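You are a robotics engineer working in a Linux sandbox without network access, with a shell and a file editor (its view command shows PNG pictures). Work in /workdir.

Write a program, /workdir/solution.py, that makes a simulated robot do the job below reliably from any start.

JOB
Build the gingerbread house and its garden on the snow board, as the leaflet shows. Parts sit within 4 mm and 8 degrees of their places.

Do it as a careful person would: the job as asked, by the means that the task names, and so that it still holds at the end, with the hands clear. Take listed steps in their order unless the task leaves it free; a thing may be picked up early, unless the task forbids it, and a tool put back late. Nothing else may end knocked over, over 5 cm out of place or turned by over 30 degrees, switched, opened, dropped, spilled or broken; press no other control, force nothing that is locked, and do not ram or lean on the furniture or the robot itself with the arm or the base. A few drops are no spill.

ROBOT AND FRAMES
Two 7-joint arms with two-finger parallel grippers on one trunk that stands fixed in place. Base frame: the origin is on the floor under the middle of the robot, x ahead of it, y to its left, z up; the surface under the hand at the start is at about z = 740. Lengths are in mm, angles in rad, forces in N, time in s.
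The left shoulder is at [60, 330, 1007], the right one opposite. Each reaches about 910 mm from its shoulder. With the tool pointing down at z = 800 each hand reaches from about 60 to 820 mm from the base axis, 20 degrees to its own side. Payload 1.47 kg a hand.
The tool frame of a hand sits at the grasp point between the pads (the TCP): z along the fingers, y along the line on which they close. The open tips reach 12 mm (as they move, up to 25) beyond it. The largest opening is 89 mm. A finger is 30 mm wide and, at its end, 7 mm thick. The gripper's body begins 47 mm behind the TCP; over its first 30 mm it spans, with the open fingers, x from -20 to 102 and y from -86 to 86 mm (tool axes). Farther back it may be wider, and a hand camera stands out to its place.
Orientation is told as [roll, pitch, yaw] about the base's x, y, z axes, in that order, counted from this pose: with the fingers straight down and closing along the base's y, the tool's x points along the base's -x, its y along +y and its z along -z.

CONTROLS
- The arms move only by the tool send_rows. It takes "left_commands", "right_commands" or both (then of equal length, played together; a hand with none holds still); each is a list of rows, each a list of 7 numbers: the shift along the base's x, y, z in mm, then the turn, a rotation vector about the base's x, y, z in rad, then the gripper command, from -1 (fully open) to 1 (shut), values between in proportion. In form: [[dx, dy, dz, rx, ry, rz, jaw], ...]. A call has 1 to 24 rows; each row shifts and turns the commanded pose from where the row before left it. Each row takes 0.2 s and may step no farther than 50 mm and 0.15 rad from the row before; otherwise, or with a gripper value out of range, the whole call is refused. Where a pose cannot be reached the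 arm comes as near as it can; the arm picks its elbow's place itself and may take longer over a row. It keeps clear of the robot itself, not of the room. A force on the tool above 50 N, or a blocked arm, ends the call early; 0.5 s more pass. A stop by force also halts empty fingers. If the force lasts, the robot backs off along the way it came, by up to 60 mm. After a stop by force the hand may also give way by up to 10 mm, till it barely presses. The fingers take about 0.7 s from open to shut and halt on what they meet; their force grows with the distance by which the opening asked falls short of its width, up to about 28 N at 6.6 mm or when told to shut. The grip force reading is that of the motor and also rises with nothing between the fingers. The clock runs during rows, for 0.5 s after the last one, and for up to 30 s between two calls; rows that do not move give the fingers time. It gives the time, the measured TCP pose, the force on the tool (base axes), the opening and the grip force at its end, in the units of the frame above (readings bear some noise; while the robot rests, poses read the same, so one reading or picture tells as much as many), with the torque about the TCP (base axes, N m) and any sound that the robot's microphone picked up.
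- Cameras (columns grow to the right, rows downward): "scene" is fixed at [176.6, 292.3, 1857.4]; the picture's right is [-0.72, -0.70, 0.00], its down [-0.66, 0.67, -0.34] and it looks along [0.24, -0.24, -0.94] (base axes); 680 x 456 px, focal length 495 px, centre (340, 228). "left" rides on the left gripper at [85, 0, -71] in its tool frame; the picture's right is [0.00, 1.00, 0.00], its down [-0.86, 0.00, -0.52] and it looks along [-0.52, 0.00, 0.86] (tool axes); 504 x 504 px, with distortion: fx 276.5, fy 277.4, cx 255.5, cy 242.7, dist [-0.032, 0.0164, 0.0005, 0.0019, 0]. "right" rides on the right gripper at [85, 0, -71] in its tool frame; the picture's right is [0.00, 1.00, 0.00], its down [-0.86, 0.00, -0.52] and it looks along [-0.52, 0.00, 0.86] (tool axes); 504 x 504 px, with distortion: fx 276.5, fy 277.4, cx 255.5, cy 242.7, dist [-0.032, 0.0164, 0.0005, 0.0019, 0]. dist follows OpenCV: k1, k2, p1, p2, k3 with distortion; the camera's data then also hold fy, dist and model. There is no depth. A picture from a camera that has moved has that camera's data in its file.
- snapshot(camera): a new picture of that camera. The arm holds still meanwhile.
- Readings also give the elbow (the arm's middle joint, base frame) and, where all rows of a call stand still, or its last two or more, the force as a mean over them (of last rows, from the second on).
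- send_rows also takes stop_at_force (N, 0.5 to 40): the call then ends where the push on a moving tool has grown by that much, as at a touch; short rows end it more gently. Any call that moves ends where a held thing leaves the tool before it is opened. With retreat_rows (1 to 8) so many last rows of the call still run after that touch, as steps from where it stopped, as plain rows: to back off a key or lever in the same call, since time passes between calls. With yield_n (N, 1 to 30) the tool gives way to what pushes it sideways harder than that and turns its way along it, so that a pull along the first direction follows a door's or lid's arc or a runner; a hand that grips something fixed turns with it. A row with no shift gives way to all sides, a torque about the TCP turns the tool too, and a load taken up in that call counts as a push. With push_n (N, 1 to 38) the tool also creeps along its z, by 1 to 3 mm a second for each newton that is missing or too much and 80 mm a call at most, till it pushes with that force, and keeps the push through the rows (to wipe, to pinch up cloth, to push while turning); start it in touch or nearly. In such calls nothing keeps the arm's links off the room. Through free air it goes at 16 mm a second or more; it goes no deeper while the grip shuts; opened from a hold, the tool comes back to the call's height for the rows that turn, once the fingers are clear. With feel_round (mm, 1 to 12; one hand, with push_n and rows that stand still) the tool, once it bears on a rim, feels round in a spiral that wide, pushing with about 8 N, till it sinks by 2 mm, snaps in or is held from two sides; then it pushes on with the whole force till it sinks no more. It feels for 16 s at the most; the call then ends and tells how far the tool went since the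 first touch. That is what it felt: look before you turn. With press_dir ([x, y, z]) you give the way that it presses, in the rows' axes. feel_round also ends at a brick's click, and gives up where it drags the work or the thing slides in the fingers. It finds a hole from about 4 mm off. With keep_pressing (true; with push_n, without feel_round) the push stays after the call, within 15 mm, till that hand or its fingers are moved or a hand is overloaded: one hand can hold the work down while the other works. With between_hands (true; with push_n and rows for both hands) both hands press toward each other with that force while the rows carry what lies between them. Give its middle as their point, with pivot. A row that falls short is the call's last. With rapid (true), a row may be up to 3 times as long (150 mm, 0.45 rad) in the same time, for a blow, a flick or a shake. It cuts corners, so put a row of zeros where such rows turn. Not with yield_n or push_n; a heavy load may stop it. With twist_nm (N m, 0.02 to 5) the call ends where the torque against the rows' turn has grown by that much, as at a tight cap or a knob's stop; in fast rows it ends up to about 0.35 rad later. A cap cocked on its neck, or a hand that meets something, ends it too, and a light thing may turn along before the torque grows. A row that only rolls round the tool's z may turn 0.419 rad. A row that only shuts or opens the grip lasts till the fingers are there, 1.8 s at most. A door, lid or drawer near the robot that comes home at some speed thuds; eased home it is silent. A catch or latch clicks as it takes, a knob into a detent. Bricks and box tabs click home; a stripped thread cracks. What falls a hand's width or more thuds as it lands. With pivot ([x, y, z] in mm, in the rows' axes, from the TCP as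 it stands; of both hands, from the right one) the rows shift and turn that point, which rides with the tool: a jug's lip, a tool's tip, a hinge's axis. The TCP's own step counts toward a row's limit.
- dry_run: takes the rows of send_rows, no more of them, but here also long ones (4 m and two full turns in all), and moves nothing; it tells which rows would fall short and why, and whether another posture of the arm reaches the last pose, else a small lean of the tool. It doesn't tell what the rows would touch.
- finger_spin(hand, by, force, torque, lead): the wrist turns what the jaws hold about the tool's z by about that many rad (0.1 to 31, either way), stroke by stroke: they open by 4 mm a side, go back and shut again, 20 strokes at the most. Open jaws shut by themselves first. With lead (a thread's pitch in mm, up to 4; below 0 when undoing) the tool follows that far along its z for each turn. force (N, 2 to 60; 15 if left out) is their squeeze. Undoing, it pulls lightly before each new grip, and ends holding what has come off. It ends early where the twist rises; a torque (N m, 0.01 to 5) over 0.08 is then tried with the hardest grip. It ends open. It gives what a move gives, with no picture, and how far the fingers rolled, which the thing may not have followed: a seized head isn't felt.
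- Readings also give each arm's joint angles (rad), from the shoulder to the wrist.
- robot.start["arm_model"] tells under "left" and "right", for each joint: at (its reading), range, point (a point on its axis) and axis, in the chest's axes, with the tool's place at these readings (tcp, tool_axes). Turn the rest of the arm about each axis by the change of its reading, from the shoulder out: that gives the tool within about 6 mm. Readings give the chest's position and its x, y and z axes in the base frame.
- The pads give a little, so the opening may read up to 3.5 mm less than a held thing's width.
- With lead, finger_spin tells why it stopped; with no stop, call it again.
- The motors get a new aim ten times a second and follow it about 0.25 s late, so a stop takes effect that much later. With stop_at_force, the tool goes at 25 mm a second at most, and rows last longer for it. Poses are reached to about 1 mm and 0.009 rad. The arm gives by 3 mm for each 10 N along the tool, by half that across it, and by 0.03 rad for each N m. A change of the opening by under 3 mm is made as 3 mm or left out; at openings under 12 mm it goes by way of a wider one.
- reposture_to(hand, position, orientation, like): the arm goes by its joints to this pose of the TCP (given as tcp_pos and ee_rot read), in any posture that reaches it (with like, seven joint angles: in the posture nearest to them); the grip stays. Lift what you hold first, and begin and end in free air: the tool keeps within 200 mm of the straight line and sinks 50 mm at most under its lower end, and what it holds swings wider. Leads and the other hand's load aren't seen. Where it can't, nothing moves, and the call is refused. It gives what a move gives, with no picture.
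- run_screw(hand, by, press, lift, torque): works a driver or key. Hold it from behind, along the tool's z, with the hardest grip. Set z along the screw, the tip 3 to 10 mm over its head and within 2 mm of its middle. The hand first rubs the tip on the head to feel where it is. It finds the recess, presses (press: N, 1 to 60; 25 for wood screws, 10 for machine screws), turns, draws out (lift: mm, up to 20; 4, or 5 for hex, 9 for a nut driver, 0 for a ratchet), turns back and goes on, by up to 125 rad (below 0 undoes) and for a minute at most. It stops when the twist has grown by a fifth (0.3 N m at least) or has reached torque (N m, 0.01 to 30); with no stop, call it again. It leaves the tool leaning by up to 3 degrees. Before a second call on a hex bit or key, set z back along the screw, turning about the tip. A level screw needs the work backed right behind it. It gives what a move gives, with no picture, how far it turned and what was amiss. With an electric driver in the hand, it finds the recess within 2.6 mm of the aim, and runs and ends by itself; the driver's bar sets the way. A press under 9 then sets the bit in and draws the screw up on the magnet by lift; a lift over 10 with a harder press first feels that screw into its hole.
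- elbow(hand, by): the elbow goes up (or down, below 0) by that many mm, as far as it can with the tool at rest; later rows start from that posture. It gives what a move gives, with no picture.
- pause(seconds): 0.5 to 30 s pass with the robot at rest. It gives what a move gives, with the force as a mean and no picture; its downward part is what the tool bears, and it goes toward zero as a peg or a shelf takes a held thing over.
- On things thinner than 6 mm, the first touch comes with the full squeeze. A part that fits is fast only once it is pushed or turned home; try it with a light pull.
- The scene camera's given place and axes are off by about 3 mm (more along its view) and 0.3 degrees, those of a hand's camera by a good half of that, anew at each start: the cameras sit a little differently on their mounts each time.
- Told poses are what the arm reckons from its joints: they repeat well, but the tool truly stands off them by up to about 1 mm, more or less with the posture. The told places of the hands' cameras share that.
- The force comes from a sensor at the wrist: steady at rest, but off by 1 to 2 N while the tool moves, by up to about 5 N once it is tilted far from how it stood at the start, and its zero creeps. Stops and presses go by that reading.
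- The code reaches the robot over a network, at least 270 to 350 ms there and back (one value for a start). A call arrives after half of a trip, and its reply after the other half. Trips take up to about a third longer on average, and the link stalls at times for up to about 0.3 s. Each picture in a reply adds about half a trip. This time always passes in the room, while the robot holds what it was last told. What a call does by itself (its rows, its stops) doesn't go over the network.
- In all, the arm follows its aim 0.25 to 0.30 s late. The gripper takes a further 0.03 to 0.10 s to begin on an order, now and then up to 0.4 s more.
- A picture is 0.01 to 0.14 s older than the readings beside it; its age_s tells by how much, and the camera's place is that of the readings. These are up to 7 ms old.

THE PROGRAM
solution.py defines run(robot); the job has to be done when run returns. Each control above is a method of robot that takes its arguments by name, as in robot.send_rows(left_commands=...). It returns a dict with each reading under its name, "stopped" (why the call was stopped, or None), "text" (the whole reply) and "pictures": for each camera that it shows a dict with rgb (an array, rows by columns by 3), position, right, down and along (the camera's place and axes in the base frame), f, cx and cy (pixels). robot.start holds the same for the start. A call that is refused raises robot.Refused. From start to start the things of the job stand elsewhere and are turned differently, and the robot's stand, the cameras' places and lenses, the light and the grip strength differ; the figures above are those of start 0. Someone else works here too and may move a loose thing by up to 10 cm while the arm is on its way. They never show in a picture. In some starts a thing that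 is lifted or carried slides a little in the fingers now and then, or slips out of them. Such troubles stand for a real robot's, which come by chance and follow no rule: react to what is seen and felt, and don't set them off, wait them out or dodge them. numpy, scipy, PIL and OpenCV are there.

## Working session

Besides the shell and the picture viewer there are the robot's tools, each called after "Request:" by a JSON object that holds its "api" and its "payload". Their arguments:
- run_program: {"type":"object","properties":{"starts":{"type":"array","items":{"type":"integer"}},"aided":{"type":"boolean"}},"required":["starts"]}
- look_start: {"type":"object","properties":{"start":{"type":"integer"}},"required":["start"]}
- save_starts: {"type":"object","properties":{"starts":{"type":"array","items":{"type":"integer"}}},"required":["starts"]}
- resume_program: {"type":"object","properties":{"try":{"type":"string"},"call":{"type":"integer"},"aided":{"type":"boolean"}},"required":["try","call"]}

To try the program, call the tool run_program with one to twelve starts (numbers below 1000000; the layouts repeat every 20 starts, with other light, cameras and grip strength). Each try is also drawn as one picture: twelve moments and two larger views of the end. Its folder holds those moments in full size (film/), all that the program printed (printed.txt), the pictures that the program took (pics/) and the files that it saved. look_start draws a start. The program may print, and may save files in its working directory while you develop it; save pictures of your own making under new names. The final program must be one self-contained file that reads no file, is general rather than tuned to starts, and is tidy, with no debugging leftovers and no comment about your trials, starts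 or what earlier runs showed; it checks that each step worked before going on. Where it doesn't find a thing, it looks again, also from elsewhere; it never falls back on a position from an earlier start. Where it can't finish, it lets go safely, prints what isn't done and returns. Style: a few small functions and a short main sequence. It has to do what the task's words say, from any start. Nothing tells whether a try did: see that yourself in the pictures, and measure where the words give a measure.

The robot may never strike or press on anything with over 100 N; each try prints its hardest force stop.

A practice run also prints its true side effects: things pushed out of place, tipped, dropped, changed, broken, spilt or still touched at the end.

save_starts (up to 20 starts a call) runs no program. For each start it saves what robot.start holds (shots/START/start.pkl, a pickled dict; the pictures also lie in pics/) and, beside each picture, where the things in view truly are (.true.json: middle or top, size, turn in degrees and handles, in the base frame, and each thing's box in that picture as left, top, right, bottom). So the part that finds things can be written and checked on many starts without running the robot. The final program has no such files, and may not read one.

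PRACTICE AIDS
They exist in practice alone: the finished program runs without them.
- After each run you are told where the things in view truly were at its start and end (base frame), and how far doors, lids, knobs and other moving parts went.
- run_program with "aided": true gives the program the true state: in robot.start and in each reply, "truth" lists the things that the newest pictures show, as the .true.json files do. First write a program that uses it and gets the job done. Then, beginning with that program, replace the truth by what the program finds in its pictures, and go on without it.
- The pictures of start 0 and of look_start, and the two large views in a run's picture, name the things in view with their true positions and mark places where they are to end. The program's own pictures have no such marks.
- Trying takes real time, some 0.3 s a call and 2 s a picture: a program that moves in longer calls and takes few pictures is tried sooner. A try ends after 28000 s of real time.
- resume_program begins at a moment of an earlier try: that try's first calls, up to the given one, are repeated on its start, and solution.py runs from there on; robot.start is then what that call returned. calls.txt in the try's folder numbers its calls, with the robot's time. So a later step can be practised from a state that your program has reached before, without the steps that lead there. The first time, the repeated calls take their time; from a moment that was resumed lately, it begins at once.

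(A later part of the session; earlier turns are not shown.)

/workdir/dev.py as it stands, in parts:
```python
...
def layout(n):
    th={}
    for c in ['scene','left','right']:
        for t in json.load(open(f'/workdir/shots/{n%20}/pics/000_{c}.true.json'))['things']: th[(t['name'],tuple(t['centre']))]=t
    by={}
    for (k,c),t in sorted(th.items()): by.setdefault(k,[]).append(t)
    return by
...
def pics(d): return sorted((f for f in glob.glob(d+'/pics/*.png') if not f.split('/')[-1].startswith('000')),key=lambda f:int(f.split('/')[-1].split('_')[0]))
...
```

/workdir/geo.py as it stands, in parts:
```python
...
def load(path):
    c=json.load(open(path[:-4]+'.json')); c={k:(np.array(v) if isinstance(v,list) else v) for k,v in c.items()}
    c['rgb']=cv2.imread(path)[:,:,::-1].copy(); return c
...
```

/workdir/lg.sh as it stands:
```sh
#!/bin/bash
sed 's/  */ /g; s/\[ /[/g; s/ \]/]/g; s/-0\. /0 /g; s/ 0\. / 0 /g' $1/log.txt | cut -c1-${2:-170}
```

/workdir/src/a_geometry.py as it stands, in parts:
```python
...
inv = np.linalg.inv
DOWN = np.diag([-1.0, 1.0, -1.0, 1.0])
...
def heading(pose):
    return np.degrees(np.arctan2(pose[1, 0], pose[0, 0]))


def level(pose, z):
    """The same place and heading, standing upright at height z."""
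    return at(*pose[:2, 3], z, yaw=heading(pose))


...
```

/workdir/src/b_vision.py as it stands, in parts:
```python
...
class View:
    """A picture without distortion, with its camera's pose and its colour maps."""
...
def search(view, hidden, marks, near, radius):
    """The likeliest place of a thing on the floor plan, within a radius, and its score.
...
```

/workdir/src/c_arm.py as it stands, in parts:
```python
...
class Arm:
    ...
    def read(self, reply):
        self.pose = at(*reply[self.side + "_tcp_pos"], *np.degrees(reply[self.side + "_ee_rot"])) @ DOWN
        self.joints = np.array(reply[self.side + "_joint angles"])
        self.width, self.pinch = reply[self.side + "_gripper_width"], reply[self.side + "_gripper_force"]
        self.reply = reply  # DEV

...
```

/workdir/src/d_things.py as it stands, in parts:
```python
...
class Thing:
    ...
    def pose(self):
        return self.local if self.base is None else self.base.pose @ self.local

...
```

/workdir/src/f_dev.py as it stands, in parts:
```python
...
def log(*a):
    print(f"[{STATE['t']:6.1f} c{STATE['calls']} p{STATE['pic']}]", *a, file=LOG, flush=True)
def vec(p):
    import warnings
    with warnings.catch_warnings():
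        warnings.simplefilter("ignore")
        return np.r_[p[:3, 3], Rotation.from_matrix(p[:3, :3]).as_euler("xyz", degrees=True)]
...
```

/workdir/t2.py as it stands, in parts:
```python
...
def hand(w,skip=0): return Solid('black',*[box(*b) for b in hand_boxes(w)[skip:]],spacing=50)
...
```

```bash
cd /workdir && cat > st.py <<'EOF'
import re,sys,glob
import numpy as np
np.set_printoptions(precision=1,suppress=True,linewidth=200)
def nums(s): return np.array([float(x) for x in re.findall(r'-?\d+\.?\d*(?:e-?\d+)?',s)])
run,pat=sys.argv[1],sys.argv[2]; N=int(sys.argv[3]) if len(sys.argv)>3 else 3
for d in sorted(glob.glob(f'runs/{run}*')):
    blocks=re.split(r'\n(?=\[[^\]]*\] == )',open(d+'/log.txt').read())
    for b in blocks[1:]:
        L=b.split('\n'); name=L[0].split('== ')[1]
        if not re.search(pat,name): continue
        plan=[l for l in L if ' plan ' in l]; out=[]; hand=None
        for l in L:
            if ' hand '+name in l: hand=nums(l.split(' d ')[1].split('sq')[0]); sh=l.split('share ')[1][:4]; tr=l.split('true:')[1].split('yaw')[0].strip()
            if 'aside' in l:
                a=nums(l.split(' at ')[1].split('F')[0]); out.append(f'({a[0]:.1f} {a[1]:.1f} z{a[2]:.0f} w{a[5]:.1f}|h {hand[1]:.1f} {hand[5]:.1f} {sh})')
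        g=nums(plan[-1].split('grip')[1].split('goal')[0]) if plan else np.zeros(6)
        print(d[-3:],L[0].split(']')[0].split()[-1],name,plan[-1].split(': ')[1][0] if plan else '-',f'{g[4]:.0f}/{g[5]:.0f}',len(out),'FAIL' if 'FAIL' in b else 'ok',' '.join(out[:N-1]+out[max(N-1,len(out)-1):]), tr if out else '')
EOF
python3 st.py 015 gable 3; python3 st.py 013 gable 3
```

```text
100 p2 back gable l 0/0 34 FAIL (-0.3 -1.9 z12 w0.3|h 0.4 -0.7 0.85) (0.4 0.4 z12 w0.3|h 0.5 -0.7 0.70) (-2.3 0.3 z13 w-0.4|h -0.2 -0.4 0.60) [-1.3  0.3  0.8]
100 p39 back gable l 0/0 0 FAIL  
100 p40 front gable l -20/180 17 FAIL (-0.2 0.6 z12 w-0.0|h -0.2 -0.6 0.62) (-0.3 0.9 z12 w-0.2|h -0.1 -0.2 0.78) (-2.6 -0.5 z11 w0.4|h -0.4 0.1 0.87) [ 3.5 -0.1 -4.8]
100 p60 front gable l 0/0 0 FAIL  
101 p2 back gable l 0/180 13 ok (-0.7 1.1 z11 w-0.1|h 0.5 1.3 0.53) (-0.3 0.7 z10 w0.1|h 0.7 1.2 0.70) (0.8 -1.4 z-5 w-0.1|h -0.1 0.2 0.36) [ 1.  -0.2  5.1]
101 p18 front gable l 0/180 3 ok (0.3 0.6 z11 w-0.2|h 0.5 0.7 0.87) (-0.0 1.4 z11 w-0.1|h 0.5 0.9 0.72) (-0.6 -0.5 z-1 w-0.1|h 0.5 0.7 0.80) [ 0.8 -0.8  1.1]
102 p2 back gable l 0/0 8 ok (-1.2 0.0 z12 w0.3|h 0.0 0.4 0.85) (-0.4 0.3 z12 w0.1|h 0.3 0.8 0.73) (-1.1 0.7 z0 w-0.1|h -0.3 0.5 0.76) [ 1.3 -0.8  0.9]
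102 p13 front gable l 0/0 14 ok (-0.6 -0.3 z12 w0.2|h 0.1 0.2 0.57) (-0.4 0.9 z11 w0.1|h 0.3 0.7 0.77) (-1.1 1.3 z-1 w0.2|h 0.5 0.5 0.78) [ 1.5 -0.3  2.7]
103 p2 back gable l 0/0 3 ok (-0.4 0.2 z12 w0.3|h 0.1 -0.4 0.80) (-1.0 0.2 z10 w-0.1|h 0.1 -0.2 0.95) (-0.3 -0.6 z0 w-0.2|h -0.6 -0.1 0.98) [-0.7  0.  -0.6]
103 p9 front gable l 0/0 2 ok (-0.1 0.0 z13 w-0.1|h 0.2 -0.5 0.93) (0.1 0.7 z1 w0.0|h 0.5 -0.7 0.93) [-1.3  0.3 -0.8]
106 p4 back gable l 0/180 1 ok (0.2 0.4 z1 w-0.3|h 0.1 -0.0 0.90) [-0.  -0.3  0.7]
106 p8 front gable l 0/180 3 ok (0.2 -0.5 z11 w-0.0|h 0.0 0.2 0.85) (0.1 0.7 z11 w0.1|h -0.1 0.3 0.78) (0.0 -0.7 z-1 w0.0|h 0.1 0.2 0.62) [ 0.6 -0.   2.3]
109 p2 back gable l 0/180 0 FAIL  
109 p5 back gable l 0/180 0 FAIL  
109 p6 front gable l 0/180 0 FAIL  
109 p7 front gable l 0/180 0 FAIL  
111 p2 back gable l 0/0 34 FAIL (0.3 -0.4 z12 w0.4|h -1.5 1.5 0.23) (0.2 1.4 z12 w-0.1|h -1.6 1.5 0.30) (-2.7 0.4 z13 w-0.2|h 0.7 -0.6 0.65) [ 4.1 -0.7 -0.7]
111 p39 back gable l 0/0 0 FAIL  
111 p46 front gable l 0/0 0 FAIL  
111 p47 front gable l 0/0 0 FAIL  
114 p2 back gable l 0/0 8 ok (-0.1 -0.5 z12 w-0.1|h 0.4 -0.6 0.87) (0.0 0.7 z13 w0.1|h -0.1 -0.5 0.93) (-0.8 0.1 z-0 w0.2|h -0.1 -0.4 0.88) [-0.8 -0.   0.8]
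114 p13 front gable l 0/0 2 ok (-0.3 -0.6 z13 w0.2|h 0.3 -0.7 0.72) (-0.1 -0.2 z1 w-0.0|h 0.2 -0.2 0.91) [-2.1 -0.7 -0.3]
117 p2 back gable l 0/0 34 FAIL (-0.8 0.5 z13 w-0.0|h -0.9 0.9 0.25) (-0.5 0.2 z13 w-0.0|h -1.1 1.3 0.29) (-2.6 -0.5 z10 w0.1|h 0.1 -0.0 0.59) [ 2.8 -1.6  2.8]
117 p39 back gable l 0/0 0 FAIL  
117 p40 front gable l 0/180 0 FAIL  
117 p41 front gable l 0/180 0 FAIL  
118 p2 back gable l 0/0 4 ok (0.5 0.1 z12 w-0.1|h -0.4 0.5 0.83) (-0.2 -0.1 z12 w0.3|h -0.3 0.0 0.92) (1.5 -0.4 z0 w0.2|h -0.3 0.1 0.88) [-0.8 -0.4  0. ]
118 p9 front gable l 0/0 20 FAIL (0.1 -1.2 z10 w-0.0|h -0.4 0.2 0.81) (0.5 0.2 z10 w-0.3|h -0.1 -0.0 0.84) (-0.6 -0.6 z-3 w-0.1|h -0.1 -0.4 0.44) [-0.7  0.   5.1]
118 p32 front gable l 0/0 6 ok (-0.1 -0.1 z9 w-0.4|h -0.4 0.1 0.84) (0.5 0.9 z9 w0.2|h -0.6 0.3 0.77) (1.3 0.1 z-3 w0.1|h -0.6 0.5 0.62) [-2.6 -0.1  4.8]Traceback (most recent call last):
  File "/workdir/st.py", line 15, in <module>
    a=nums(l.split(' at ')[1].split('F')[0]); out.append(f'({a[0]:.1f} {a[1]:.1f} z{a[2]:.0f} w{a[5]:.1f}|h {hand[1]:.1f} {hand[5]:.1f} {sh})')
                                                                                                             ~~~~^^^
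TypeError: 'NoneType' object is not subscriptable
```

```bash
cd /workdir && python3 st.py 015 "door|lower|fence" 2
```

```text
100 p71 door r -25/-90 3 FAIL (0.0 -0.0 z10 w-0.1|h 0.0 -0.1 0.74) (0.4 -0.7 z11 w-0.3|h 0.0 0.0 0.45) [0.3 3.  2.6]
100 p76 door r 28/90 0 FAIL  
100 p89 lower tree r 0/0 1 ok (-0.1 -0.5 z0 w-0.2|h -0.1 0.3 0.53) [ 0.  -0.4  0.2]
100 p93 lower tree r 0/0 1 FAIL (-0.1 0.4 z0 w-0.0|h -0.2 0.4 0.63) [0.1 0.1 0.6]
100 p97 lower tree r 0/0 1 FAIL (0.0 -0.2 z3 w0.4|h -0.2 0.4 0.59) [ 0.5  0.2 -2.8]
100 p109 fence r -15/-90 1 ok (-0.4 -0.7 z0 w0.0|h -0.0 -0.1 0.76) [-0.2  0.1  0.1]
100 p113 fence r -15/-90 18 FAIL (0.2 -0.1 z13 w-0.3|h 0.0 -0.1 0.69) (0.1 -0.3 z0 w0.1|h 0.0 -0.0 0.82) [ 0.5 -1.   0.5]
100 p134 fence r -15/-90 34 FAIL (-0.1 -0.9 z13 w0.4|h 0.0 0.1 0.57) (-2.1 0.3 z12 w0.0|h 0.0 0.1 0.88) [ 0.  -3.3 -0.5]
101 p90 door l 40/-90 34 FAIL (-0.4 0.2 z14 w0.4|h -0.0 -0.0 0.33) (-2.3 0.6 z10 w0.0|h -0.0 0.0 0.31) [ 0.1 -3.9  0.5]
101 p127 door r -25/-90 0 FAIL  
101 p171 lower tree r 0/180 0 FAIL  
101 p174 lower tree r 0/180 0 FAIL  
101 p176 lower tree r 0/180 34 FAIL (-0.1 -1.0 z15 w-0.3|h -0.1 -0.4 0.39) (-1.8 0.2 z10 w0.1|h 0.0 0.1 0.59) [0.6 0.6 1.8]
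101 p213 lower tree r 0/0 0 FAIL  
101 p251 fence r 0/-90 12 ok (-0.8 -0.7 z14 w-0.1|h 0.0 -0.1 0.24) (1.2 1.1 z3 w0.2|h -0.0 -0.1 0.33) [-0.1 -2.3 -0.6]
101 p266 fence r 0/-90 34 FAIL (0.1 0.4 z15 w-0.2|h -0.0 0.1 0.26) (-2.0 -0.0 z13 w-0.0|h -0.0 0.1 0.77) [ 0.1 -1.7  0. ]
101 p303 fence r 0/90 0 FAIL  
102 p39 door r -25/-90 1 ok (0.5 -0.0 z-1 w0.4|h -0.0 0.0 0.61) [-0.1  0.3  1.8]
102 p59 lower tree r 0/0 2 ok (0.1 0.3 z12 w0.1|h -0.1 0.5 0.81) (0.5 1.3 z-0 w-0.1|h -0.1 0.4 0.63) [ 0.7  0.7 -0.4]
102 p64 lower tree r 0/0 3 ok (-0.5 0.2 z9 w-0.3|h 0.0 -0.1 0.22) (0.1 -0.7 z1 w-0.2|h -0.2 0.5 0.54) [ 1.1 -0.8  0.1]
102 p78 fence r -15/-90 1 ok (-0.7 -0.6 z-0 w-0.2|h -0.0 0.2 0.57) [-0.2  1.1  2. ]
102 p82 fence r -15/-90 18 FAIL (-0.3 0.3 z13 w-0.0|h 0.0 0.2 0.81) (-0.3 0.1 z1 w-0.1|h 0.0 -0.1 0.80) [ 0.3 -0.8 -1.4]
102 p103 fence r -15/-90 34 FAIL (-0.4 1.0 z14 w-0.0|h 0.0 -0.1 0.78) (-1.7 0.4 z11 w-0.3|h 0.0 0.0 0.39) [-0.3 -6.  -0.8]
103 p22 door l 40/-90 34 FAIL (0.1 -0.2 z12 w-0.3|h 0.0 0.1 0.88) (-2.3 0.1 z11 w0.4|h 0.0 -0.0 0.20) [ 0.1 -3.5  0. ]
103 p59 door r 40/90 0 FAIL  
103 p79 lower tree r 0/180 1 ok (-0.7 0.2 z1 w0.2|h -0.1 -0.2 0.72) [-0.3 -0.5  0.5]
103 p83 lower tree r 0/180 34 FAIL (0.2 0.2 z14 w0.2|h -0.1 -0.2 0.12) (-2.7 -0.2 z12 w-0.2|h -0.1 -0.4 0.46) [-1.2  1.2 -0.7]
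103 p120 lower tree r 0/180 0 FAIL  
103 p135 fence r -15/-90 19 FAIL (0.2 0.6 z11 w-0.1|h 0.0 0.0 0.56) (-0.2 0.4 z-1 w-0.2|h -0.0 0.1 0.35) [-0.1  0.7  1.7]
103 p157 fence r -15/-90 1 ok (-0.4 -0.1 z-0 w0.0|h -0.0 0.0 0.63) [ 0.2 -0.6  1.5]
103 p161 fence r -15/-90 18 FAIL (-0.1 -0.3 z10 w0.1|h 0.0 0.2 0.90) (-0.5 0.3 z0 w0.0|h -0.0 -0.1 0.38) [-0.  -0.4  1.1]
103 p182 fence r -15/-90 1 ok (-0.2 -0.3 z0 w-0.3|h -0.0 -0.1 0.24) [ 0.3 -2.1  0.9]
106 p22 door r 40/-90 6 ok (0.4 0.1 z11 w0.2|h -0.0 0.0 0.33) (0.8 1.2 z0 w0.1|h 0.0 -0.0 0.07) [ 0.6 -0.8  0.7]
106 p44 lower tree r 0/180 0 FAIL  
106 p47 lower tree r 0/180 0 FAIL  
106 p49 lower tree r 0/180 33 FAIL (0.4 -0.0 z12 w-0.0|h 0.1 0.2 0.67) (1.9 0.4 z-0 w-0.1|h 0.1 0.1 0.50) [-2.8  0.2  0.6]
106 p85 lower tree r 0/180 17 FAIL (0.1 -0.3 z16 w-0.4|h -0.0 -0.1 0.26) (-0.2 -0.1 z16 w0.5|h -0.1 -0.2 0.33) [-3.3 -0.7 -6.4]
106 p113 fence r -15/-90 18 FAIL (0.7 0.3 z12 w-0.0|h 0.0 0.1 0.73) (0.2 0.4 z1 w0.0|h -0.0 0.2 0.61) [-0.6 -1.7 -0.3]
106 p134 fence r -15/-90 2 ok (0.7 -0.3 z13 w0.2|h -0.0 0.1 0.62) (-0.6 1.1 z0 w0.0|h -0.0 -0.0 0.90) [-0.9 -1.7  1. ]
106 p139 fence r -15/-90 2 ok (0.3 -0.7 z13 w0.0|h 0.0 0.1 0.66) (-0.6 0.8 z0 w0.0|h -0.0 0.1 0.82) [-0.5 -0.2  0.5]
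109 p12 door l 28/-90 5 ok (0.1 0.2 z11 w-0.4|h -0.0 -0.0 0.29) (-0.6 -0.4 z-2 w-0.3|h 0.0 -0.0 0.71) [0.3 0.5 1. ]
109 p32 lower tree r 0/180 1 ok (-0.1 0.1 z0 w0.2|h -0.0 -0.0 0.22) [-0.7 -0.   0.4]
109 p36 lower tree r 0/180 34 FAIL (-0.4 0.5 z15 w0.1|h 0.0 0.1 0.40) (-2.4 0.1 z13 w0.1|h -0.1 -0.3 0.31) [-3.3 -0.9 -2.4]
109 p73 lower tree r 0/0 0 FAIL  
109 p79 fence r -15/-90 2 ok (-0.7 0.2 z13 w-0.1|h -0.0 -0.0 0.71) (0.2 0.3 z0 w0.0|h -0.0 -0.1 0.48) [-0.3 -2.3 -0.2]
109 p84 fence r -15/-90 1 ok (0.8 -0.1 z0 w0.3|h -0.0 -0.0 0.86) [ 0.3 -0.8  1. ]
111 p54 door r -25/-90 34 FAIL (0.4 -0.3 z11 w-0.3|h 0.0 -0.0 0.27) (-1.9 0.0 z10 w0.0|h -0.0 -0.0 0.66) [0.2 0.1 1.8]
111 p91 door r -25/90 0 FAIL  
111 p131 lower tree r 0/0 19 FAIL (-0.5 -0.3 z14 w0.1|h 0.0 -0.0 0.05) (0.4 0.6 z-0 w0.3|h 0.1 -0.1 0.65) [-0.  -0.1 -0.3]
111 p153 lower tree r 0/0 2 FAIL (-0.0 0.3 z8 w0.0|h 0.0 -0.1 0.30) (-0.3 0.8 z13 w0.1|h -0.0 0.1 0.31) [ 2.5  0.6 -9.2]
111 p159 lower tree r 0/0 17 FAIL (-0.6 -0.2 z14 w0.3|h 0.1 -0.3 0.48) (-1.5 0.3 z14 w0.1|h 0.0 -0.0 0.82) [ 4.4 -0.2 -6.4]
111 p179 lower tree r 0/0 0 FAIL  
111 p189 fence r -15/-90 4 ok (-0.5 0.1 z12 w0.2|h 0.0 -0.2 0.62) (0.8 -0.5 z-0 w-0.2|h -0.0 0.1 0.51) [ 0.5 -0.8  0.5]
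111 p196 fence r -15/-90 4 ok (0.1 -0.8 z13 w-0.1|h -0.0 -0.1 0.21) (1.2 0.9 z-0 w-0.5|h 0.0 0.1 0.48) [-0.7 -0.8 -1.3]
114 p26 door r -25/-90 34 FAIL (-0.2 0.0 z11 w-0.2|h -0.0 -0.0 0.24) (-1.6 0.2 z11 w-0.1|h 0.0 0.1 0.25) [-0.8 -3.2  1.2]
114 p63 door r -25/90 0 FAIL  
114 p92 lower tree r 0/0 1 ok (-0.4 0.4 z-1 w0.2|h 0.0 0.1 0.68) [ 0.2 -0.5  0.4]
114 p96 lower tree r 0/0 18 FAIL (0.2 -0.3 z12 w-0.2|h 0.1 -0.2 0.50) (0.1 -0.4 z-1 w0.2|h -0.2 0.4 0.56) [-0.5 -0.5  0.2]
114 p117 lower tree r 0/0 18 FAIL (-0.3 -0.8 z11 w0.1|h -0.1 0.2 0.45) (1.0 -0.1 z1 w0.1|h 0.2 -0.5 0.72) [-0.4 -0.2  0.3]
114 p146 fence r -15/-90 9 ok (0.5 0.2 z11 w0.1|h -0.0 0.1 0.90) (-0.6 -0.5 z-2 w-0.1|h -0.0 0.0 0.63) [-1.  -0.1  0.6]
114 p158 fence r -15/-90 2 ok (-0.2 -0.7 z12 w-0.1|h 0.0 0.0 0.17) (-0.4 1.1 z1 w-0.0|h -0.0 0.2 0.51) [-0.9 -1.6 -0.4]
117 p46 door l 40/-90 3 ok (-0.1 0.4 z12 w-0.1|h -0.0 -0.0 0.39) (0.1 -0.8 z-1 w-0.0|h -0.0 0.1 0.88) [ 0.4  0.3 -0.8]
117 p64 lower tree r 0/180 28 FAIL (0.5 1.0 z11 w-0.1|h 0.0 0.3 0.54) (-0.5 -1.1 z-0 w0.1|h 0.1 0.3 0.82) [ 1.1 -0.1  0.1]
117 p95 lower tree r 0/180 3 ok (0.1 0.1 z11 w-0.2|h 0.1 0.7 0.72) (-0.1 -0.9 z-1 w-0.0|h 0.0 0.1 0.43) [2.6 0.6 0.6]
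117 p101 lower tree r 0/180 22 FAIL (0.7 -0.4 z12 w-0.1|h 0.1 0.2 0.71) (-0.7 0.1 z-4 w0.0|h -0.0 -0.2 0.59) [ 2.1 -0.7  4.3]
117 p126 lower tree r 0/180 22 FAIL (1.2 -0.3 z7 w-0.1|h 0.1 0.1 0.90) (-1.8 -0.6 z4 w-0.2|h 0.0 0.1 0.43) [3.8 0.4 7.2]
117 p159 fence r -15/-90 12 ok (0.4 -0.3 z11 w-0.2|h 0.0 -0.1 0.59) (1.9 1.5 z-1 w-0.2|h -0.0 -0.0 0.19) [ 1.  -0.7  2.1]
117 p174 fence l 35/-90 2 ok (0.4 0.3 z10 w-0.1|h 0.0 -0.1 0.64) (-0.2 0.4 z-1 w-0.1|h -0.0 -0.1 0.64) [ 0.4 -0.4  0.5]
118 p49 door l 40/-90 26 FAIL (-0.7 0.3 z12 w0.1|h 0.0 -0.0 0.40) (-0.9 0.1 z5 w-0.0|h 0.0 -0.0 0.25) [ 1.3 -6.5  5.4]
118 p78 door l 40/-90 0 FAIL  
118 p87 lower tree l 20/180 1 ok (-0.2 0.1 z1 w0.2|h -0.0 -0.1 0.93) [-1.5  0.5 -0.2]
118 p91 lower tree r 0/0 1 ok (-0.2 0.0 z0 w-0.1|h 0.0 -0.1 0.55) [ 2.2 -0.5 -0.7]
118 p103 fence r -15/-90 1 ok (-0.1 -0.3 z1 w0.3|h 0.0 0.1 0.48) [-0.3 -1.6 -1.3]
118 p107 fence r -15/90 6 ok (-0.3 -0.5 z12 w0.0|h 0.0 -0.2 0.71) (1.1 0.9 z-1 w0.3|h -0.0 -0.1 0.90) [-0.4  2.1  0.1]
```

```bash
cd /workdir
./lg.sh runs/015_start109 160 | grep -v "find\|wide" | sed -n 1,16p; sed -n 12,32p runs/015_start109/calls.txt | cut -c1-260
```

```text
[18.4 c12 p2] == back gable
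[18.4 c12 p2] plan back gable: left cost 0.09 grip [0. 0 128.98 0 0. 180.] goal [0. 68. -12. 0 0 -0.]
[33.1 c16 p3] fit wall rack d [-0.56 1.78 0.72 0.02 -0.03 0.05] share 0.81 n 756 
[33.1 c16 p3] fit back gable d [0.51 -0.43 0.01 -0.19 0.14 -0.01] share 0.80 n 298 true: [-0.9 0.8 -0.1] yaw 0 tilt 0/0
[41.2 c21 p3] grip 0.8 width 6.5 force 18.7
[47.0 c25 p4] fit snow board d [2.32 2.45 -0.09 0.27 -0.15 0.06] share 1.00 n 726 
[47.0 c25 p4] hand back gable d [0.03 -0.18 0 -0.06 -0.01 -1.47] sq 0.010 share 0.75 n 164 pinch 18.2 true: [-1.1 -0.6 -5.9] yaw 0 tilt 1/0
[52.0 c27 p4] FAIL insert it met something on the way down 17.9 6.8
[56.7 c30 p5] fit wall rack d [0.15 -0.13 0.53 0.01 0.05 0.02] share 0.88 n 470 
[56.7 c30 p5] hand back gable d [0.02 0.7 0 0.35 -0.01 0.24] sq 0.029 share 0.80 n 241 pinch 17.5 true: [-0.9 -1.2 -5.4] yaw 1 tilt 1/0
[60.8 c32 p5] FAIL it met something on the way down [('snow board', [525.0, -2.0, 750.0], -73.0, 0), ('gable wall', [708.0, 294.0, 885.0], -70.0, 1), ('gable wa
[65.3 c35 p5] == back gable
[65.3 c35 p5] plan back gable: left cost 0.08 grip [0. 0 128.98 0 0. 180.] goal [0 68. -12. 0 0. -0.]
[70.5 c39 p6] fit back gable d [0.99 1.54 -0.01 -0.13 0.01 -1.71] share 0.46 n 315 true: [-0.4 19.9 -12.8] yaw 0 tilt 17/0
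[79.4 c44 p6] grip 0.8 width 4.1 force 0.0
[81.9 c46 p6] grip 1.5 width 2.0 force 0.0
12 18.7 s snapshot
13 28.2 s send_rows
14 28.6 s dry_run
15 33.1 s send_rows
16 33.4 s snapshot
17 35.0 s send_rows
18 37.6 s send_rows
19 38.7 s send_rows
20 40.0 s send_rows
21 41.2 s send_rows
22 42.8 s send_rows
23 43.2 s dry_run
24 47.0 s send_rows
25 47.3 s snapshot
26 49.5 s send_rows
27 52.0 s send_rows
28 52.3 s dry_run
29 56.7 s send_rows
30 57.1 s snapshot
31 58.5 s send_rows
32 60.8 s send_rows
```

```bash
cd /workdir && ./lg.sh runs/015_start106 170 | grep -v "find\|wide" | awk '/p31\] == roof/,/p47\] FAIL/' | cut -c1-170
```

```text
[290.2 c176 p31] == roof panel
[290.2 c176 p31] plan roof panel: left cost 0.37 grip [0. 4.5 33.8 0 0. 0.] goal [33.59 23. 88.91 45. 0 90.]
[303.1 c182 p32] fit roof panel d [-1.66 -3.7 -1.19 -0.02 0.09 0.01] share 0.89 n 303 true: [-1.9 -1.7 -0.6] yaw -0 tilt 0/0
[311.5 c187 p32] grip 0.8 width 17.1 force 17.8
[312.3 c188 p32] STOP send_rows stopped in row 1 (left hand): the held thing left the tool; the commanded pose is now the measured one
[312.3 c188 p32] FAIL stopped in row 1 (left hand): the held thing left the tool; the commanded pose is now the measured one [('snow board', [510.0, -64.0, 750.0], 82.0, 
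[321.3 c193 p32] == roof panel
[321.3 c193 p32] plan roof panel: left cost 0.36 grip [0. 4.5 33.8 0 0. 0.] goal [33.59 23. 88.91 45. 0 90.]
[326.3 c197 p33] fit roof panel d [0.08 -2.14 -2.4 0 0.03 0.23] share 0.81 n 307 true: [-0.6 -0.4 -2.5] yaw -0 tilt 0/0
[334.1 c202 p33] grip 0.8 width 17.7 force 3.2
[340.7 c206 p34] fit snow board d [1.81 -0.78 -0.9 -0.11 -0.09 0.02] share 1.00 n 291 
[340.7 c206 p34] hand roof panel d [-0.03 -0.05 -0.01 -0.11 0.01 -0.29] sq -0.048 share 0.36 n 142 pinch 2.9 true: [0.1 0 0.3] yaw -0 tilt 45/45
[344.4 c209 p35] fit snow board d [-0.44 0.49 0.09 -0.01 -0.03 0.05] share 1.00 n 230 
[344.4 c209 p35] hand roof panel d [0.05 -0.34 0.06 -0.8 -0.03 0.54] sq -0.008 share 0.66 n 159 pinch 2.5 true: [-0.9 -0.8 1.5] yaw 1 tilt 48/45
[349.6 c212 p35] aside (0, 0) at [-0.44 0.53 -0.5 0.18 -0.18 -0.29] F [0.0, 0.5, 0.3]
[353.4 c216 p36] fit snow board d [-0.1 -0.58 -0.39 -0.03 -0.02 -0.01] share 1.00 n 267 
[353.4 c216 p36] fit roof panel d [-0.4 -2.04 0.89 0.67 -0.35 -0.04] share 0.97 n 155 true: [-0.3 -0.1 2.2] yaw -0 tilt 45/45
[353.4 c216 p36] == roof panel
[353.4 c216 p36] plan roof panel: right cost 0.45 grip [0. 4.5 33.8 0 0. 180.] goal [-33.59 23. 88.91 45. 0 -90.]
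[370.2 c223 p37] fit roof panel d [-1.17 0.9 -0.36 -0.02 -0.06 0.05] share 0.83 n 306 true: [-1.8 0.8 -0.3] yaw -0 tilt 0/0
[378.0 c228 p37] grip 0.8 width 17.7 force 2.8
[380.8 c230 p37] grip 1.5 width 17.7 force 3.1
[383.4 c232 p37] grip 2.2 width 17.7 force 5.0
[392.0 c237 p38] fit snow board d [-0.2 -0.61 1.38 0.03 -0.02 -0.22] share 0.99 n 285 
[392.0 c237 p38] hand roof panel d [-0.02 -0.03 0.01 -0.05 0.01 0.1] sq -0.056 share 0.68 n 126 pinch 5.1 true: [-0.2 -0.7 0.5] yaw -0 tilt 45/45
[395.7 c240 p39] fit snow board d [-0.84 0.15 0.16 0.04 0 0.09] share 1.00 n 274 
[395.7 c240 p39] hand roof panel d [0.02 0.02 -0.02 0.04 -0.02 0.] sq -0.007 share 0.51 n 137 pinch 5.1 true: [0.3 -0.7 0.6] yaw 0 tilt 45/45
[400.9 c243 p39] aside (0, 0) at [0.13 0.42 0.9 -0.2 0.12 0.01] F [0.0, -0.7, -1.1]
[404.9 c247 p40] fit snow board d [0.41 0.12 0.15 0.02 -0.05 -0.01] share 1.00 n 280 
[404.9 c247 p40] fit roof panel d [0.19 -2.37 0.11 0.28 0.52 -0.26] share 0.92 n 106 true: [0.3 -1.2 1.1] yaw -0 tilt 45/45
[404.9 c247 p40] == candy stick
[404.9 c247 p40] plan candy stick: right cost 0.45 grip [0. 0 21.72 0 0. 0.] goal [0. 23. 131. 0 0. 90.]
[412.2 c251 p41] fit candy stick d [-1.9 -0.05 -0.18 0 0.02 -0.03] share 0.87 n 262 true: -
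[421.8 c256 p41] grip 0.8 width 12.1 force 3.3
[424.1 c258 p41] grip 1.5 width 12.1 force 6.6
[431.5 c262 p42] fit snow board d [-0.08 0.02 -0.26 0.05 0.1 0.03] share 0.97 n 636 
[431.5 c262 p42] hand candy stick d [0. 0.03 0 0.05 0 -0.35] sq -0.000 share 0.67 n 73 pinch 6.3 true: -
[435.2 c265 p43] fit snow board d [-0.21 0 -0.06 0.07 0 -0.01] share 1.00 n 468 
[435.2 c265 p43] hand candy stick d [0 0.04 0 0.06 0 -0.09] sq -0.004 share 0.56 n 57 pinch 5.9 true: -
[438.6 c267 p43] aside (0, 0) at [-0.33 0.24 0.43 0.15 -0.3 -0.05] F [0.0, -0.1, -0.1]
[442.4 c271 p44] fit snow board d [-0.25 -0.12 -0.47 0.02 0.04 0.01] share 1.00 n 636 
[442.4 c271 p44] fit candy stick d [-0.1 0.13 -0.15 -0.15 0.05 -0.2] share 0.93 n 192 true: -
[442.4 c271 p44] == lower tree
[442.4 c271 p44] plan lower tree: right cost 0.09 grip [0. 0 57.98 0 0. 180.] goal [-113. -22. -12. 0 0. 180.]
[448.9 c275 p45] fit garden rack d [0.06 -0.62 0.03 -0.02 -0.1 -0.16] share 0.71 n 523 
[448.9 c275 p45] fit lower tree d [-0.17 -0.21 0.05 0.07 -0.04 -0.28] share 0.90 n 114 true: [-0.6 0.5 -0.1] yaw -0 tilt 0/0
[457.0 c280 p45] grip 0.8 width 6.8 force 9.8
[463.1 c284 p46] fit snow board d [-0.7 0.53 0.62 -0.08 -0.01 -0.04] share 0.99 n 374 
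[463.1 c284 p46] hand lower tree d [0 -0.05 0 -0.05 0 -0.19] sq -0.001 share 0.49 n 49 pinch 10.0 true: [-0.6 -0.5 -6.7] yaw 0 tilt 2/0
[467.1 c286 p46] FAIL insert it met something on the way down 9.8 6.8
[471.7 c289 p47] fit garden rack d [-0.01 0.19 0.25 -0.06 0.01 0.04] share 0.76 n 434 
[471.7 c289 p47] hand lower tree d [0. 0.02 0 0.06 0 -0.2] sq 0.005 share 0.62 n 64 pinch 10.1 true: [-5.3 -1. -11.8] yaw 2 tilt 1/0
[475.5 c291 p47] FAIL it met something on the way down [('snow board', [510.0, -64.0, 750.0], 82.0, 0), ('gable wall', [441.0, -54.0, 815.0], -98.0, 0), ('gable wall', [5
```

```bash
cd /workdir && cat > st2.py <<'EOF'
import re,sys,glob
for d in sorted(glob.glob(f'runs/{sys.argv[1]}*')):
    blocks=re.split(r'\n(?=\[[^\]]*\] == )',open(d+'/log.txt').read()); out=[]; seen=None
    for b in blocks[1:]:
        L=b.split('\n'); name=L[0].split('== ')[1]
        g=[l for l in L if ' grip ' in l and 'width' in l]; h=[l for l in L if ' hand '+name in l]
        if not g or not h: continue
        w=g[-1].split('width ')[1].replace(' force ','/')
        f=lambda l: re.sub(r'\s+',' ',l.split('true:')[1].split('yaw')[0].strip()).replace('[ ','[').replace(' ]',']')
        out.append(f"{name.split()[-1][:4]} {w} {f(h[0])}")
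    print(d[-3:],'; '.join(out))
EOF
python3 st2.py 015
```

```text
100 gabl 6.0/24.7 [-0.5 0.8 0.3]; gabl 6.4/25.4 [-0.1 0.3 1.8]; wall 6.4/25.9 [0.9 -0.2 1.5]; door 31.5/7.1 [-0. 0.2 -2.8]; pane 17.2/3.2 [-0.3 0.2 0.5]; pane 17.2/4.4 [-0.9 -0.3 -2.9]; stic 11.5/6.8 -; tree 6.4/23.5 [0.1 -0.9 -0.9]; tree 6.4/23.4 [0.2 0.5 -0.3]; tree 6.0/25.0 [-0.2 0.3 -3.]; tree 6.4/24.5 [0.2 0.7 -4.3]; tree 6.4/24.7 [0.9 0.3 -2.3]; fenc 63.9/8.5 [-0.2 0.3 -3.1]; fenc 63.9/10.2 [-0.9 1. 0.8]; fenc 63.9/10.6 [-0.2 -0.4 -0.6]; loll 21.6/4.6 [-1.3 -0. -1.2]; loll 21.6/5.2 [-2.8 -0.5 -0.6]; loll 21.6/4.4 [0.7 -0.9 -0.4]
101 gabl 6.9/9.1 [1.8 0.6 0.]; gabl 6.9/10.1 [1. -0.6 0.7]; wall 6.9/9.3 [1.2 -0.7 -3.8]; wall 6.9/9.8 [0.6 0.5 0.4]; wall 6.4/24.7 [-0.4 0. -10.3]; door 32.1/7.0 [-0.1 -0.1 -0.9]; pane 17.2/4.4 [0.5 0.1 0.4]; pane 16.8/4.7 [-0.4 -0.5 0.1]; stic 12.0/10.9 -; stic 11.6/6.2 -; tree 6.9/9.9 [0.4 0.7 -9.4]; tree 6.9/9.0 [-2.1 -0.6 -21.8]; tree 6.9/10.4 [0.2 0.1 0.4]; tree 6.9/10.1 [3.1 -0.2 -6.1]; tree 6.9/9.6 [3.4 -0.6 1.3]; fenc 64.0/6.0 [0.2 1.7 -5.2]; fenc 64.0/8.1 [0.2 -0.1 1.4]; loll 21.6/4.2 [-0.1 0. 0.3]; loll 22.0/3.6 [2.4 0.3 1.4]
102 gabl 6.4/24.9 [0.9 -0.1 0.5]; gabl 6.4/24.8 [2. 0.3 1.]; wall 6.4/25.4 [0.5 -0.3 0.7]; wall 6.4/24.7 [-0.7 -0.2 1.7]; door 31.5/6.7 [-0.4 0.1 -0.3]; pane 17.2/4.9 [1.1 0.1 0.]; pane 17.2/4.9 [0.8 -0.1 0.8]; stic 12.0/5.7 -; tree 6.4/25.1 [2.1 -0.4 -0.7]; tree 6.0/23.7 [1.1 0.5 0.6]; tree 6.0/23.7 [0.5 0.2 0.8]; tree 6.4/24.7 [-0.6 0.4 0.8]; fenc 63.9/7.7 [-0.5 0.5 -0.6]; fenc 63.9/7.9 [-0.2 0.2 -0.5]; fenc 63.9/8.1 [0.4 -0.9 -1.7]
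103 gabl 6.3/25.0 [-0.8 1.9 -2.2]; gabl 6.3/24.7 [-1.2 0.7 -0.2]; wall 6.3/25.1 [-1. 0.2 0.7]; wall 6.3/24.7 [-1.6 0.4 -0.5]; door 32.0/6.8 [0.1 -0.3 0.1]; pane 17.5/4.2 [-0.2 -0.4 -0.2]; pane 17.5/4.8 [1. 0.4 -0.4]; stic 11.6/6.6 [2. -0.1 0.]; tree 6.9/11.0 [-0.4 -0.2 -0.3]; tree 6.9/10.3 [0.2 1. 0.5]; tree 6.3/24.9 [1.8 0.1 1.4]; tree 6.9/11.5 [2.5 -0.8 2.9]; fenc 64.0/6.0 [-0.2 -0.1 1.8]; fenc 64.0/7.8 [0.1 -0.7 1.7]; fenc 64.0/8.4 [-0.6 0.1 0.9]; fenc 64.0/8.4 [-0.2 1.1 0.7]; loll 22.1/3.9 [-1.4 0.6 -2.4]; loll 22.1/3.7 [1.4 0.9 0.]; loll 21.4/4.7 [-0.8 -0.3 1.1]
106 gabl 6.5/25.1 [-0.4 -0.5 1.6]; gabl 5.9/24.6 [0.8 0.2 2.7]; wall 5.9/25.1 [-0.5 0.5 0.8]; wall 5.9/25.5 [0.4 -0.6 2.9]; door 31.6/6.1 [0.7 0.4 0.9]; pane 17.7/3.2 [0.1 0. 0.3]; pane 17.7/5.0 [-0.2 -0.7 0.5]; stic 12.1/6.6 -; tree 6.8/9.8 [-0.6 -0.5 -6.7]; tree 6.8/9.3 [-3.6 -0.5 -17.5]; tree 6.8/10.5 [1.2 0.4 0.9]; tree 6.8/9.9 [-2.9 0.8 -0.2]; tree 6.8/10.1 [0.4 0.5 -1.8]; tree 6.8/9.9 [3.2 0.7 2.]; fenc 63.9/7.8 [-0.3 -0.1 1.7]; fenc 63.9/8.1 [-0.7 -1.3 0.7]; fenc 63.9/7.7 [-0.6 0. 1.1]; loll 21.7/4.7 [1.7 0.3 -0.1]; loll 21.7/4.7 [-8.7 -0.7 0.4]
109 gabl 6.5/18.7 [-1.1 -0.6 -5.9]; wall 6.5/18.0 [-2.7 -0.2 1.]; door 31.6/6.4 [-0.2 -0.1 -1.3]; pane 17.7/3.6 [0.4 -0.5 0.]; pane 17.7/3.2 [-1.4 -0.6 -5.8]; stic 11.9/7.7 -; tree 6.5/18.7 [-1.3 0.2 0.2]; tree 6.5/18.1 [-1.3 -0.1 -3.1]; tree 6.5/18.9 [4.6 1.2 -11.5]; fenc 63.9/7.8 [-0.9 -0.9 -5.4]; fenc 63.9/8.0 [-0.7 -0.3 -0.2]; loll 21.8/4.8 [0. 1.3 1.3]; loll 21.8/6.6 [0.9 -0. 0.3]
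111 gabl 6.4/22.4 [2.4 -0.3 0.]; wall 6.4/23.7 [2.5 0.2 2.2]; door 31.6/6.5 [-1.2 -1.3 -1.7]; pane 17.1/5.9 [0.8 -0.7 -0.1]; pane 17.1/5.7 [-3. -1.1 -0.1]; stic 11.6/5.8 -; tree 6.4/22.0 [1.3 -1.3 0.5]; tree 6.1/23.9 [1.1 -0.2 -8.2]; tree 6.4/21.5 [1.3 0.2 -1.2]; tree 6.4/22.6 [2.5 0.4 -14.1]; tree 6.4/22.4 [0.7 -0.2 -3.6]; tree 6.4/22.9 [0.6 -0.1 0.6]; fenc 64.1/7.5 [-0.4 -0.1 -0.1]; fenc 64.1/9.7 [0.4 0.2 -1.2]; loll 21.5/9.4 [1.2 0. 2.2]
114 gabl 6.4/20.2 [-0.4 0.2 0.2]; gabl 6.4/21.0 [-1.4 -0.4 -0.4]; wall 6.4/20.3 [-1.2 -0.8 -0.9]; wall 6.4/19.6 [-1.9 -0.7 0.3]; door 31.6/5.9 [-0.6 1. -1.]; pane 17.6/3.9 [0.7 -0.5 0.7]; pane 17.6/4.3 [-1.8 -0.6 -0.1]; stic 12.0/10.6 -; tree 6.4/21.3 [0.3 -0.3 0.3]; tree 6.4/19.9 [-0.7 -0.2 -0.]; tree 6.4/20.9 [-1.2 0.6 0.4]; tree 6.0/20.2 [-0.8 0. 1.3]; tree 6.4/20.8 [0.1 -0.1 0.1]; fenc 64.0/6.7 [-0.6 2.9 -0.1]; fenc 64.0/6.8 [-0.8 -1.1 0.8]; loll 22.0/4.8 [-0. 0.2 -1.2]; loll 22.0/3.6 [-0.5 -0.3 0.8]
117 gabl 6.4/24.7 [3. 0.1 -1.2]; wall 6.4/24.8 [2.6 -0.8 -0.]; door 32.0/6.4 [1.2 -0.7 -2.4]; pane 17.3/4.3 [-0. -0.8 0.2]; pane 16.6/4.6 [0.4 -0.8 0.3]; stic 11.5/6.2 -; tree 6.4/24.8 [0.8 0.2 0.1]; tree 6.1/27.0 [2.2 -0.4 -0.3]; tree 6.1/24.5 [0.5 -0.2 0.3]; tree 5.1/27.1 [2.4 -0.3 4.5]; tree 6.1/24.7 [1.2 -0.8 0.5]; tree 5.8/24.1 [3.1 -0.3 -0.5]; fenc 64.0/7.5 [1. 0.3 0.4]; fenc 64.0/6.4 [0.6 -1.8 -0.7]; loll 21.8/4.5 [-1.3 -1. -0.5]; loll 21.8/4.6 [-0.9 -0.6 -0.7]; loll 21.8/4.8 [-0.4 -0.5 -0.6]; loll 21.8/5.0 [-0.8 0. -0.7]
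118 gabl 6.3/18.2 [-1. 0.6 -0.7]; gabl 6.3/18.5 [-0.9 -0.1 0.9]; gabl 6.3/18.8 [-1.9 -0.5 3.]; wall 6.3/18.6 [-0.7 0.1 -0.9]; wall 6.3/18.4 [-0.7 0.2 -0.]; door 32.1/5.7 [-0.2 -2.3 -1.1]; pane 17.7/4.0 [-2.3 -0.2 0.5]; pane 17.7/3.7 [0.3 -0. 0.4]; tree 6.3/18.3 [-0.7 -1. -1.5]; tree 6.3/18.4 [1.5 0.2 -0.2]; tree 6.3/18.1 [1.7 0.1 -1.]; tree 6.3/18.2 [1.6 -0.4 1.]; fenc 63.9/6.6 [-0.5 -1.8 0.2]; fenc 63.9/6.1 [0.2 1.1 -0.2]; loll 21.6/3.8 [0.1 0.7 0.8]; loll 21.6/3.9 [0.5 0.2 1.2]
```

```bash
cd /workdir && cat > st3.py <<'EOF'
from dev import *
for d in sorted(glob.glob(f'runs/{sys.argv[1]}*')):
    n=int(d.split('start')[1]); b=layout(n)['snow board'][0]; R=pickle.load(open(d+'/records.pkl','rb')); P=pics(d)
    E={'left':[],'right':[]}
    for r in R:
        if r['name']=='snow board':
            side='left' if 'left' in P[r['pic']-1] else 'right'
            e=r['pose'][:3,3]-np.r_[b['centre'][:2],760]
            E[side].append(np.r_[r['tool'][:3,:3].T@e,e,(heading(r['pose'])-b['yaw']+180)%360-180,np.degrees(np.arccos(r['pose'][2,2]))])
            if len(E[side])==1:
                p=load(P[r['pic']-1]); m=inv(View(p).pose)@r['view']; E[side+'m']=vec(m)
    for s in ('left','right'):
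        if E[s]: print(n,s[0],'mount',E[s+'m'][[0,1,2,5]].round(1),'first (tool)',np.median(E[s][:4],0)[:3].round(1),'base med',np.median(E[s],0)[3:].round(1),'sd',np.std(E[s],0)[3:7].round(1))
EOF
python3 st3.py 015
```

```text
100 l mount [ 1.1 -1.7  4.1  0. ] first (tool) [-0.8 -1.4  0.1] base med [ 0.7  1.3 -0.6  0.1  0.1] sd [3.3 3.1 1.6 0.2]
100 r mount [-1.7  1.1 -0.4 -0.1] first (tool) [-1.3  0.5  1.1] base med [-7.9 -0.  -1.9  0.3  0.2] sd [4.7 0.7 1.1 0.2]
101 l mount [-0.8  2.6 -1.3 -0.1] first (tool) [-0.6 -3.7  0.1] base med [ 2.4  3.4 -0.2  0.2  0.2] sd [0.6 1.1 0.4 0. ]
101 r mount [-0.3 -1.2  1.8 -0.2] first (tool) [ 2.4 -1.9  0.7] base med [ 2.4  1.2 -0.9  0.1  0.4] sd [0.6 1.  0.4 0.1]
102 l mount [-0.4 -1.   3.3  0. ] first (tool) [-0.7 -2.2  1.1] base med [ 2.   0.7 -1.2 -0.1  0.1] sd [0.4 0.8 0.5 0. ]
102 r mount [-0.7 -1.4  0.5 -0.1] first (tool) [-0.3 -0.2  1. ] base med [-9.3 -0.3 -1.1 -0.   0.1] sd [5.1 0.5 0.5 0.2]
103 l mount [-1.6  1.3 -0.6 -0.1] first (tool) [-1.  -1.8 -0.2] base med [ 0.9  1.2 -0.1  0.3  0.2] sd [0.4 0.4 0.2 0.1]
103 r mount [ 1.3 -1.   3.7  0. ] first (tool) [1.9 0.5 0.6] base med [-0.1  0.7 -0.9  0.3  0.2] sd [0.4 0.6 0.3 0.2]
106 l mount [-0.3 -1.   4.7  0.3] first (tool) [1.1 0.9 1.3] base med [-1.4  0.5 -1.2  0.3  0.3] sd [0.4 1.2 0.3 0.1]
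106 r mount [-0.5 -0.9 -0.9 -0.1] first (tool) [ 1.8 -0.7  2. ] base med [-1.5 -0.4 -0.6  0.3  0.1] sd [0.9 0.4 0.4 0.2]
109 l mount [-1.2  2.4 -1.3  0. ] first (tool) [3.5 2.  0.4] base med [ 3.2 -1.1 -0.3  0.   0.2] sd [1.8 0.4 0.7 0.3]
109 r mount [-0.2  1.   0.3 -0.2] first (tool) [ 3.6  0.7 -0.1] base med [ 2.1 -0.8 -0.7 -0.1  0.1] sd [1.1 0.8 0.3 0.2]
111 l mount [-1.7 -2.8  0.3  0.1] first (tool) [ 3.3 -0.3  0.5] base med [ 2.1  0.2 -0.6 -0.2  0.3] sd [1.4 1.8 0.7 0.1]
111 r mount [ 1.2  1.  -2.3 -0.1] first (tool) [-2.   0.5  1.2] base med [ 0.3 -1.6 -0.1 -0.4  0.2] sd [1.  1.1 0.4 0.3]
114 l mount [-1.   1.3 -0.4  0.3] first (tool) [-0.2 -0.7  0.1] base med [ 0.7  0.2 -0.2 -0.1  0.2] sd [2.  0.5 0.3 0.2]
114 r mount [ 2.1  1.  -1.2 -0. ] first (tool) [-0.7  0.6  0.4] base med [ 5.1  0.3 -0.1  0.   0.2] sd [1.8 0.4 0.2 0.2]
117 l mount [-0.7 -1.8  1.2  0.1] first (tool) [ 1.  -0.6  0.2] base med [-0.4  2.7 -0.7 -0.2  0.2] sd [1.  1.7 0.7 0.1]
117 r mount [ 0.   0.2  0.9 -0. ] first (tool) [-1.5  1.1  0. ] base med [-1.4  2.6 -0.1 -0.1  0.2] sd [0.9 2.6 0.2 0. ]
118 l mount [-0.7 -1.7 -1.9 -0. ] first (tool) [ 1.7 -2.1  0. ] base med [ 2.  -1.7 -0.3  0.3  0.1] sd [1.1 0.4 0.3 0.1]
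118 r mount [-1.8  0.5 -3.3 -0.1] first (tool) [ 4.7 -0.8 -0.2] base med [ 2.1 -0.3 -0.1  0.1  0.1] sd [1.3 0.6 0.3 0.1]
```

```bash
cd /workdir && cat > st4.py <<'EOF'
from dev import *
# raw camera vs calibrated: where the board's origin is put, per picture
for d in sorted(glob.glob(f'runs/{sys.argv[1]}*')):
    n=int(d.split('start')[1]); b=layout(n)['snow board'][0]; R=pickle.load(open(d+'/records.pkl','rb')); P=pics(d)
    last=None; k=0
    for r in R:
        if r['name']=='snow board':
            key=(round(heading(r['tool'])/20),round(r['tool'][2,3]/40),round(r['tool'][0,3]/30))
            if key==last: continue
            last=key; k+=1
            if k>int(sys.argv[2]): break
            p=load(P[r['pic']-1]); raw=View(p).pose; pose=raw@inv(r['view'])@r['pose']
            t=np.r_[b['centre'][:2],760]
            print(n,P[r['pic']-1].split('_')[-1][0],r['pic'],'tool',vec(r['tool']@DOWN).round(0),'cal',(r['tool'][:3,:3].T@(r['pose'][:3,3]-t)).round(1),'raw',(r['tool'][:3,:3].T@(pose[:3,3]-t)).round(1),'tilt',Rotation.from_matrix(r['tool'][:3,:3].T@r['pose'][:3,:3]@inv(level(r['pose'],0))[:3,:3]@r['tool'][:3,:3]).as_rotvec(degrees=True).round(2)[:2])
EOF
python3 st4.py 015_start101 8; python3 st4.py 015_start118 12
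```

```text
101 l 4 tool [496. -59. 955.   0.  -0.  96.] cal [-0.5 -3.8  0.1] raw [ 0.9 -2.9  2.5] tilt [ 0.17 -0.05]
101 l 5 tool [497. -58. 894.  -0.  -0.  95.] cal [-0.7 -3.9  0.1] raw [ 0.8 -3.1  2.5] tilt [ 0.18 -0.04]
101 l 18 tool [496. -59. 941.  -0.  -0.  96.] cal [-0.4 -3.9  0.3] raw [ 1.  -3.   2.7] tilt [0.22 0.03]
101 l 20 tool [407. -67. 954.  -0.   0.  96.] cal [-0.7 -4.   0.1] raw [ 0.8 -3.1  2.6] tilt [ 0.25 -0.01]
101 l 21 tool [408. -67. 895.   0.   0.  95.] cal [-0.8 -3.5 -0.2] raw [ 0.7 -2.6  2.3] tilt [ 0.26 -0.03]
101 l 24 tool [406. -67. 946.  -0.  -0.  95.] cal [-0.8 -3.8  0.1] raw [ 0.8 -2.9  2.6] tilt [ 0.33 -0.03]
101 l 26 tool [ 456. -105.  962.   -0.    0. -174.] cal [ 3.1 -3.6  0.1] raw [ 4.8 -2.7  2.6] tilt [0.11 0.16]
101 l 27 tool [ 456. -103.  902.   -1.    0. -174.] cal [ 2.7 -3.5  0.2] raw [ 4.3 -2.7  2.8] tilt [0.12 0.14]
118 l 4 tool [624.  86. 954.  -0.  -0.  82.] cal [ 1.7 -1.9 -0.1] raw [-0.7 -1.2  0.6] tilt [ 0.04 -0.04]
118 l 5 tool [624.  84. 894.   0.   0.  81.] cal [ 1.8 -2.3 -0.3] raw [-0.7 -1.6  0.4] tilt [-0.05 -0.08]
118 l 9 tool [624.  85. 946.   0.  -0.  81.] cal [ 1.6 -1.8 -0.1] raw [-0.9 -1.1  0.7] tilt [-0.   -0.03]
118 l 11 tool [536.  97. 955.   0.   0.  82.] cal [ 1.4 -2.   0.7] raw [-1.  -1.3  1.5] tilt [ 0.01 -0.06]
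118 l 12 tool [535.  97. 893.  -0.  -0.  81.] cal [ 1.2 -2.1  0.5] raw [-1.2 -1.3  1.3] tilt [-0.04 -0.1 ]
118 l 34 tool [534.  98. 955.  -0.  -0.  81.] cal [ 1.1 -1.9  0.5] raw [-1.2 -1.2  1.3] tilt [-0.08 -0.07]
118 l 35 tool [535.  98. 894.   0.   0.  81.] cal [ 1.2 -2.1  0.5] raw [-1.2 -1.3  1.3] tilt [-0.12 -0.07]
118 l 41 tool [535. 100. 942.  -0.  -2.  81.] cal [ 1.4 -1.9  0.8] raw [-1.  -1.2  1.6] tilt [-0.03 -0.09]
118 l 43 tool [574.  48. 961.  -0.   0. 171.] cal [4.3 1.7 0.6] raw [1.9 2.5 1.3] tilt [-0.12 -0.17]
118 l 44 tool [574.  49. 900.   1.  -3. 172.] cal [4.2 1.4 0.4] raw [1.8 2.1 1.2] tilt [-0.14 -0.15]
118 l 45 tool [574.  50. 895.   1.  -3. 173.] cal [4.5 1.4 0.2] raw [2.1 2.1 0.9] tilt [-0.24 -0.15]
118 l 47 tool [588. 134. 962.   0.  -0. 171.] cal [4.3 1.5 0.5] raw [1.9 2.3 1.3] tilt [-0.08 -0.03]
```

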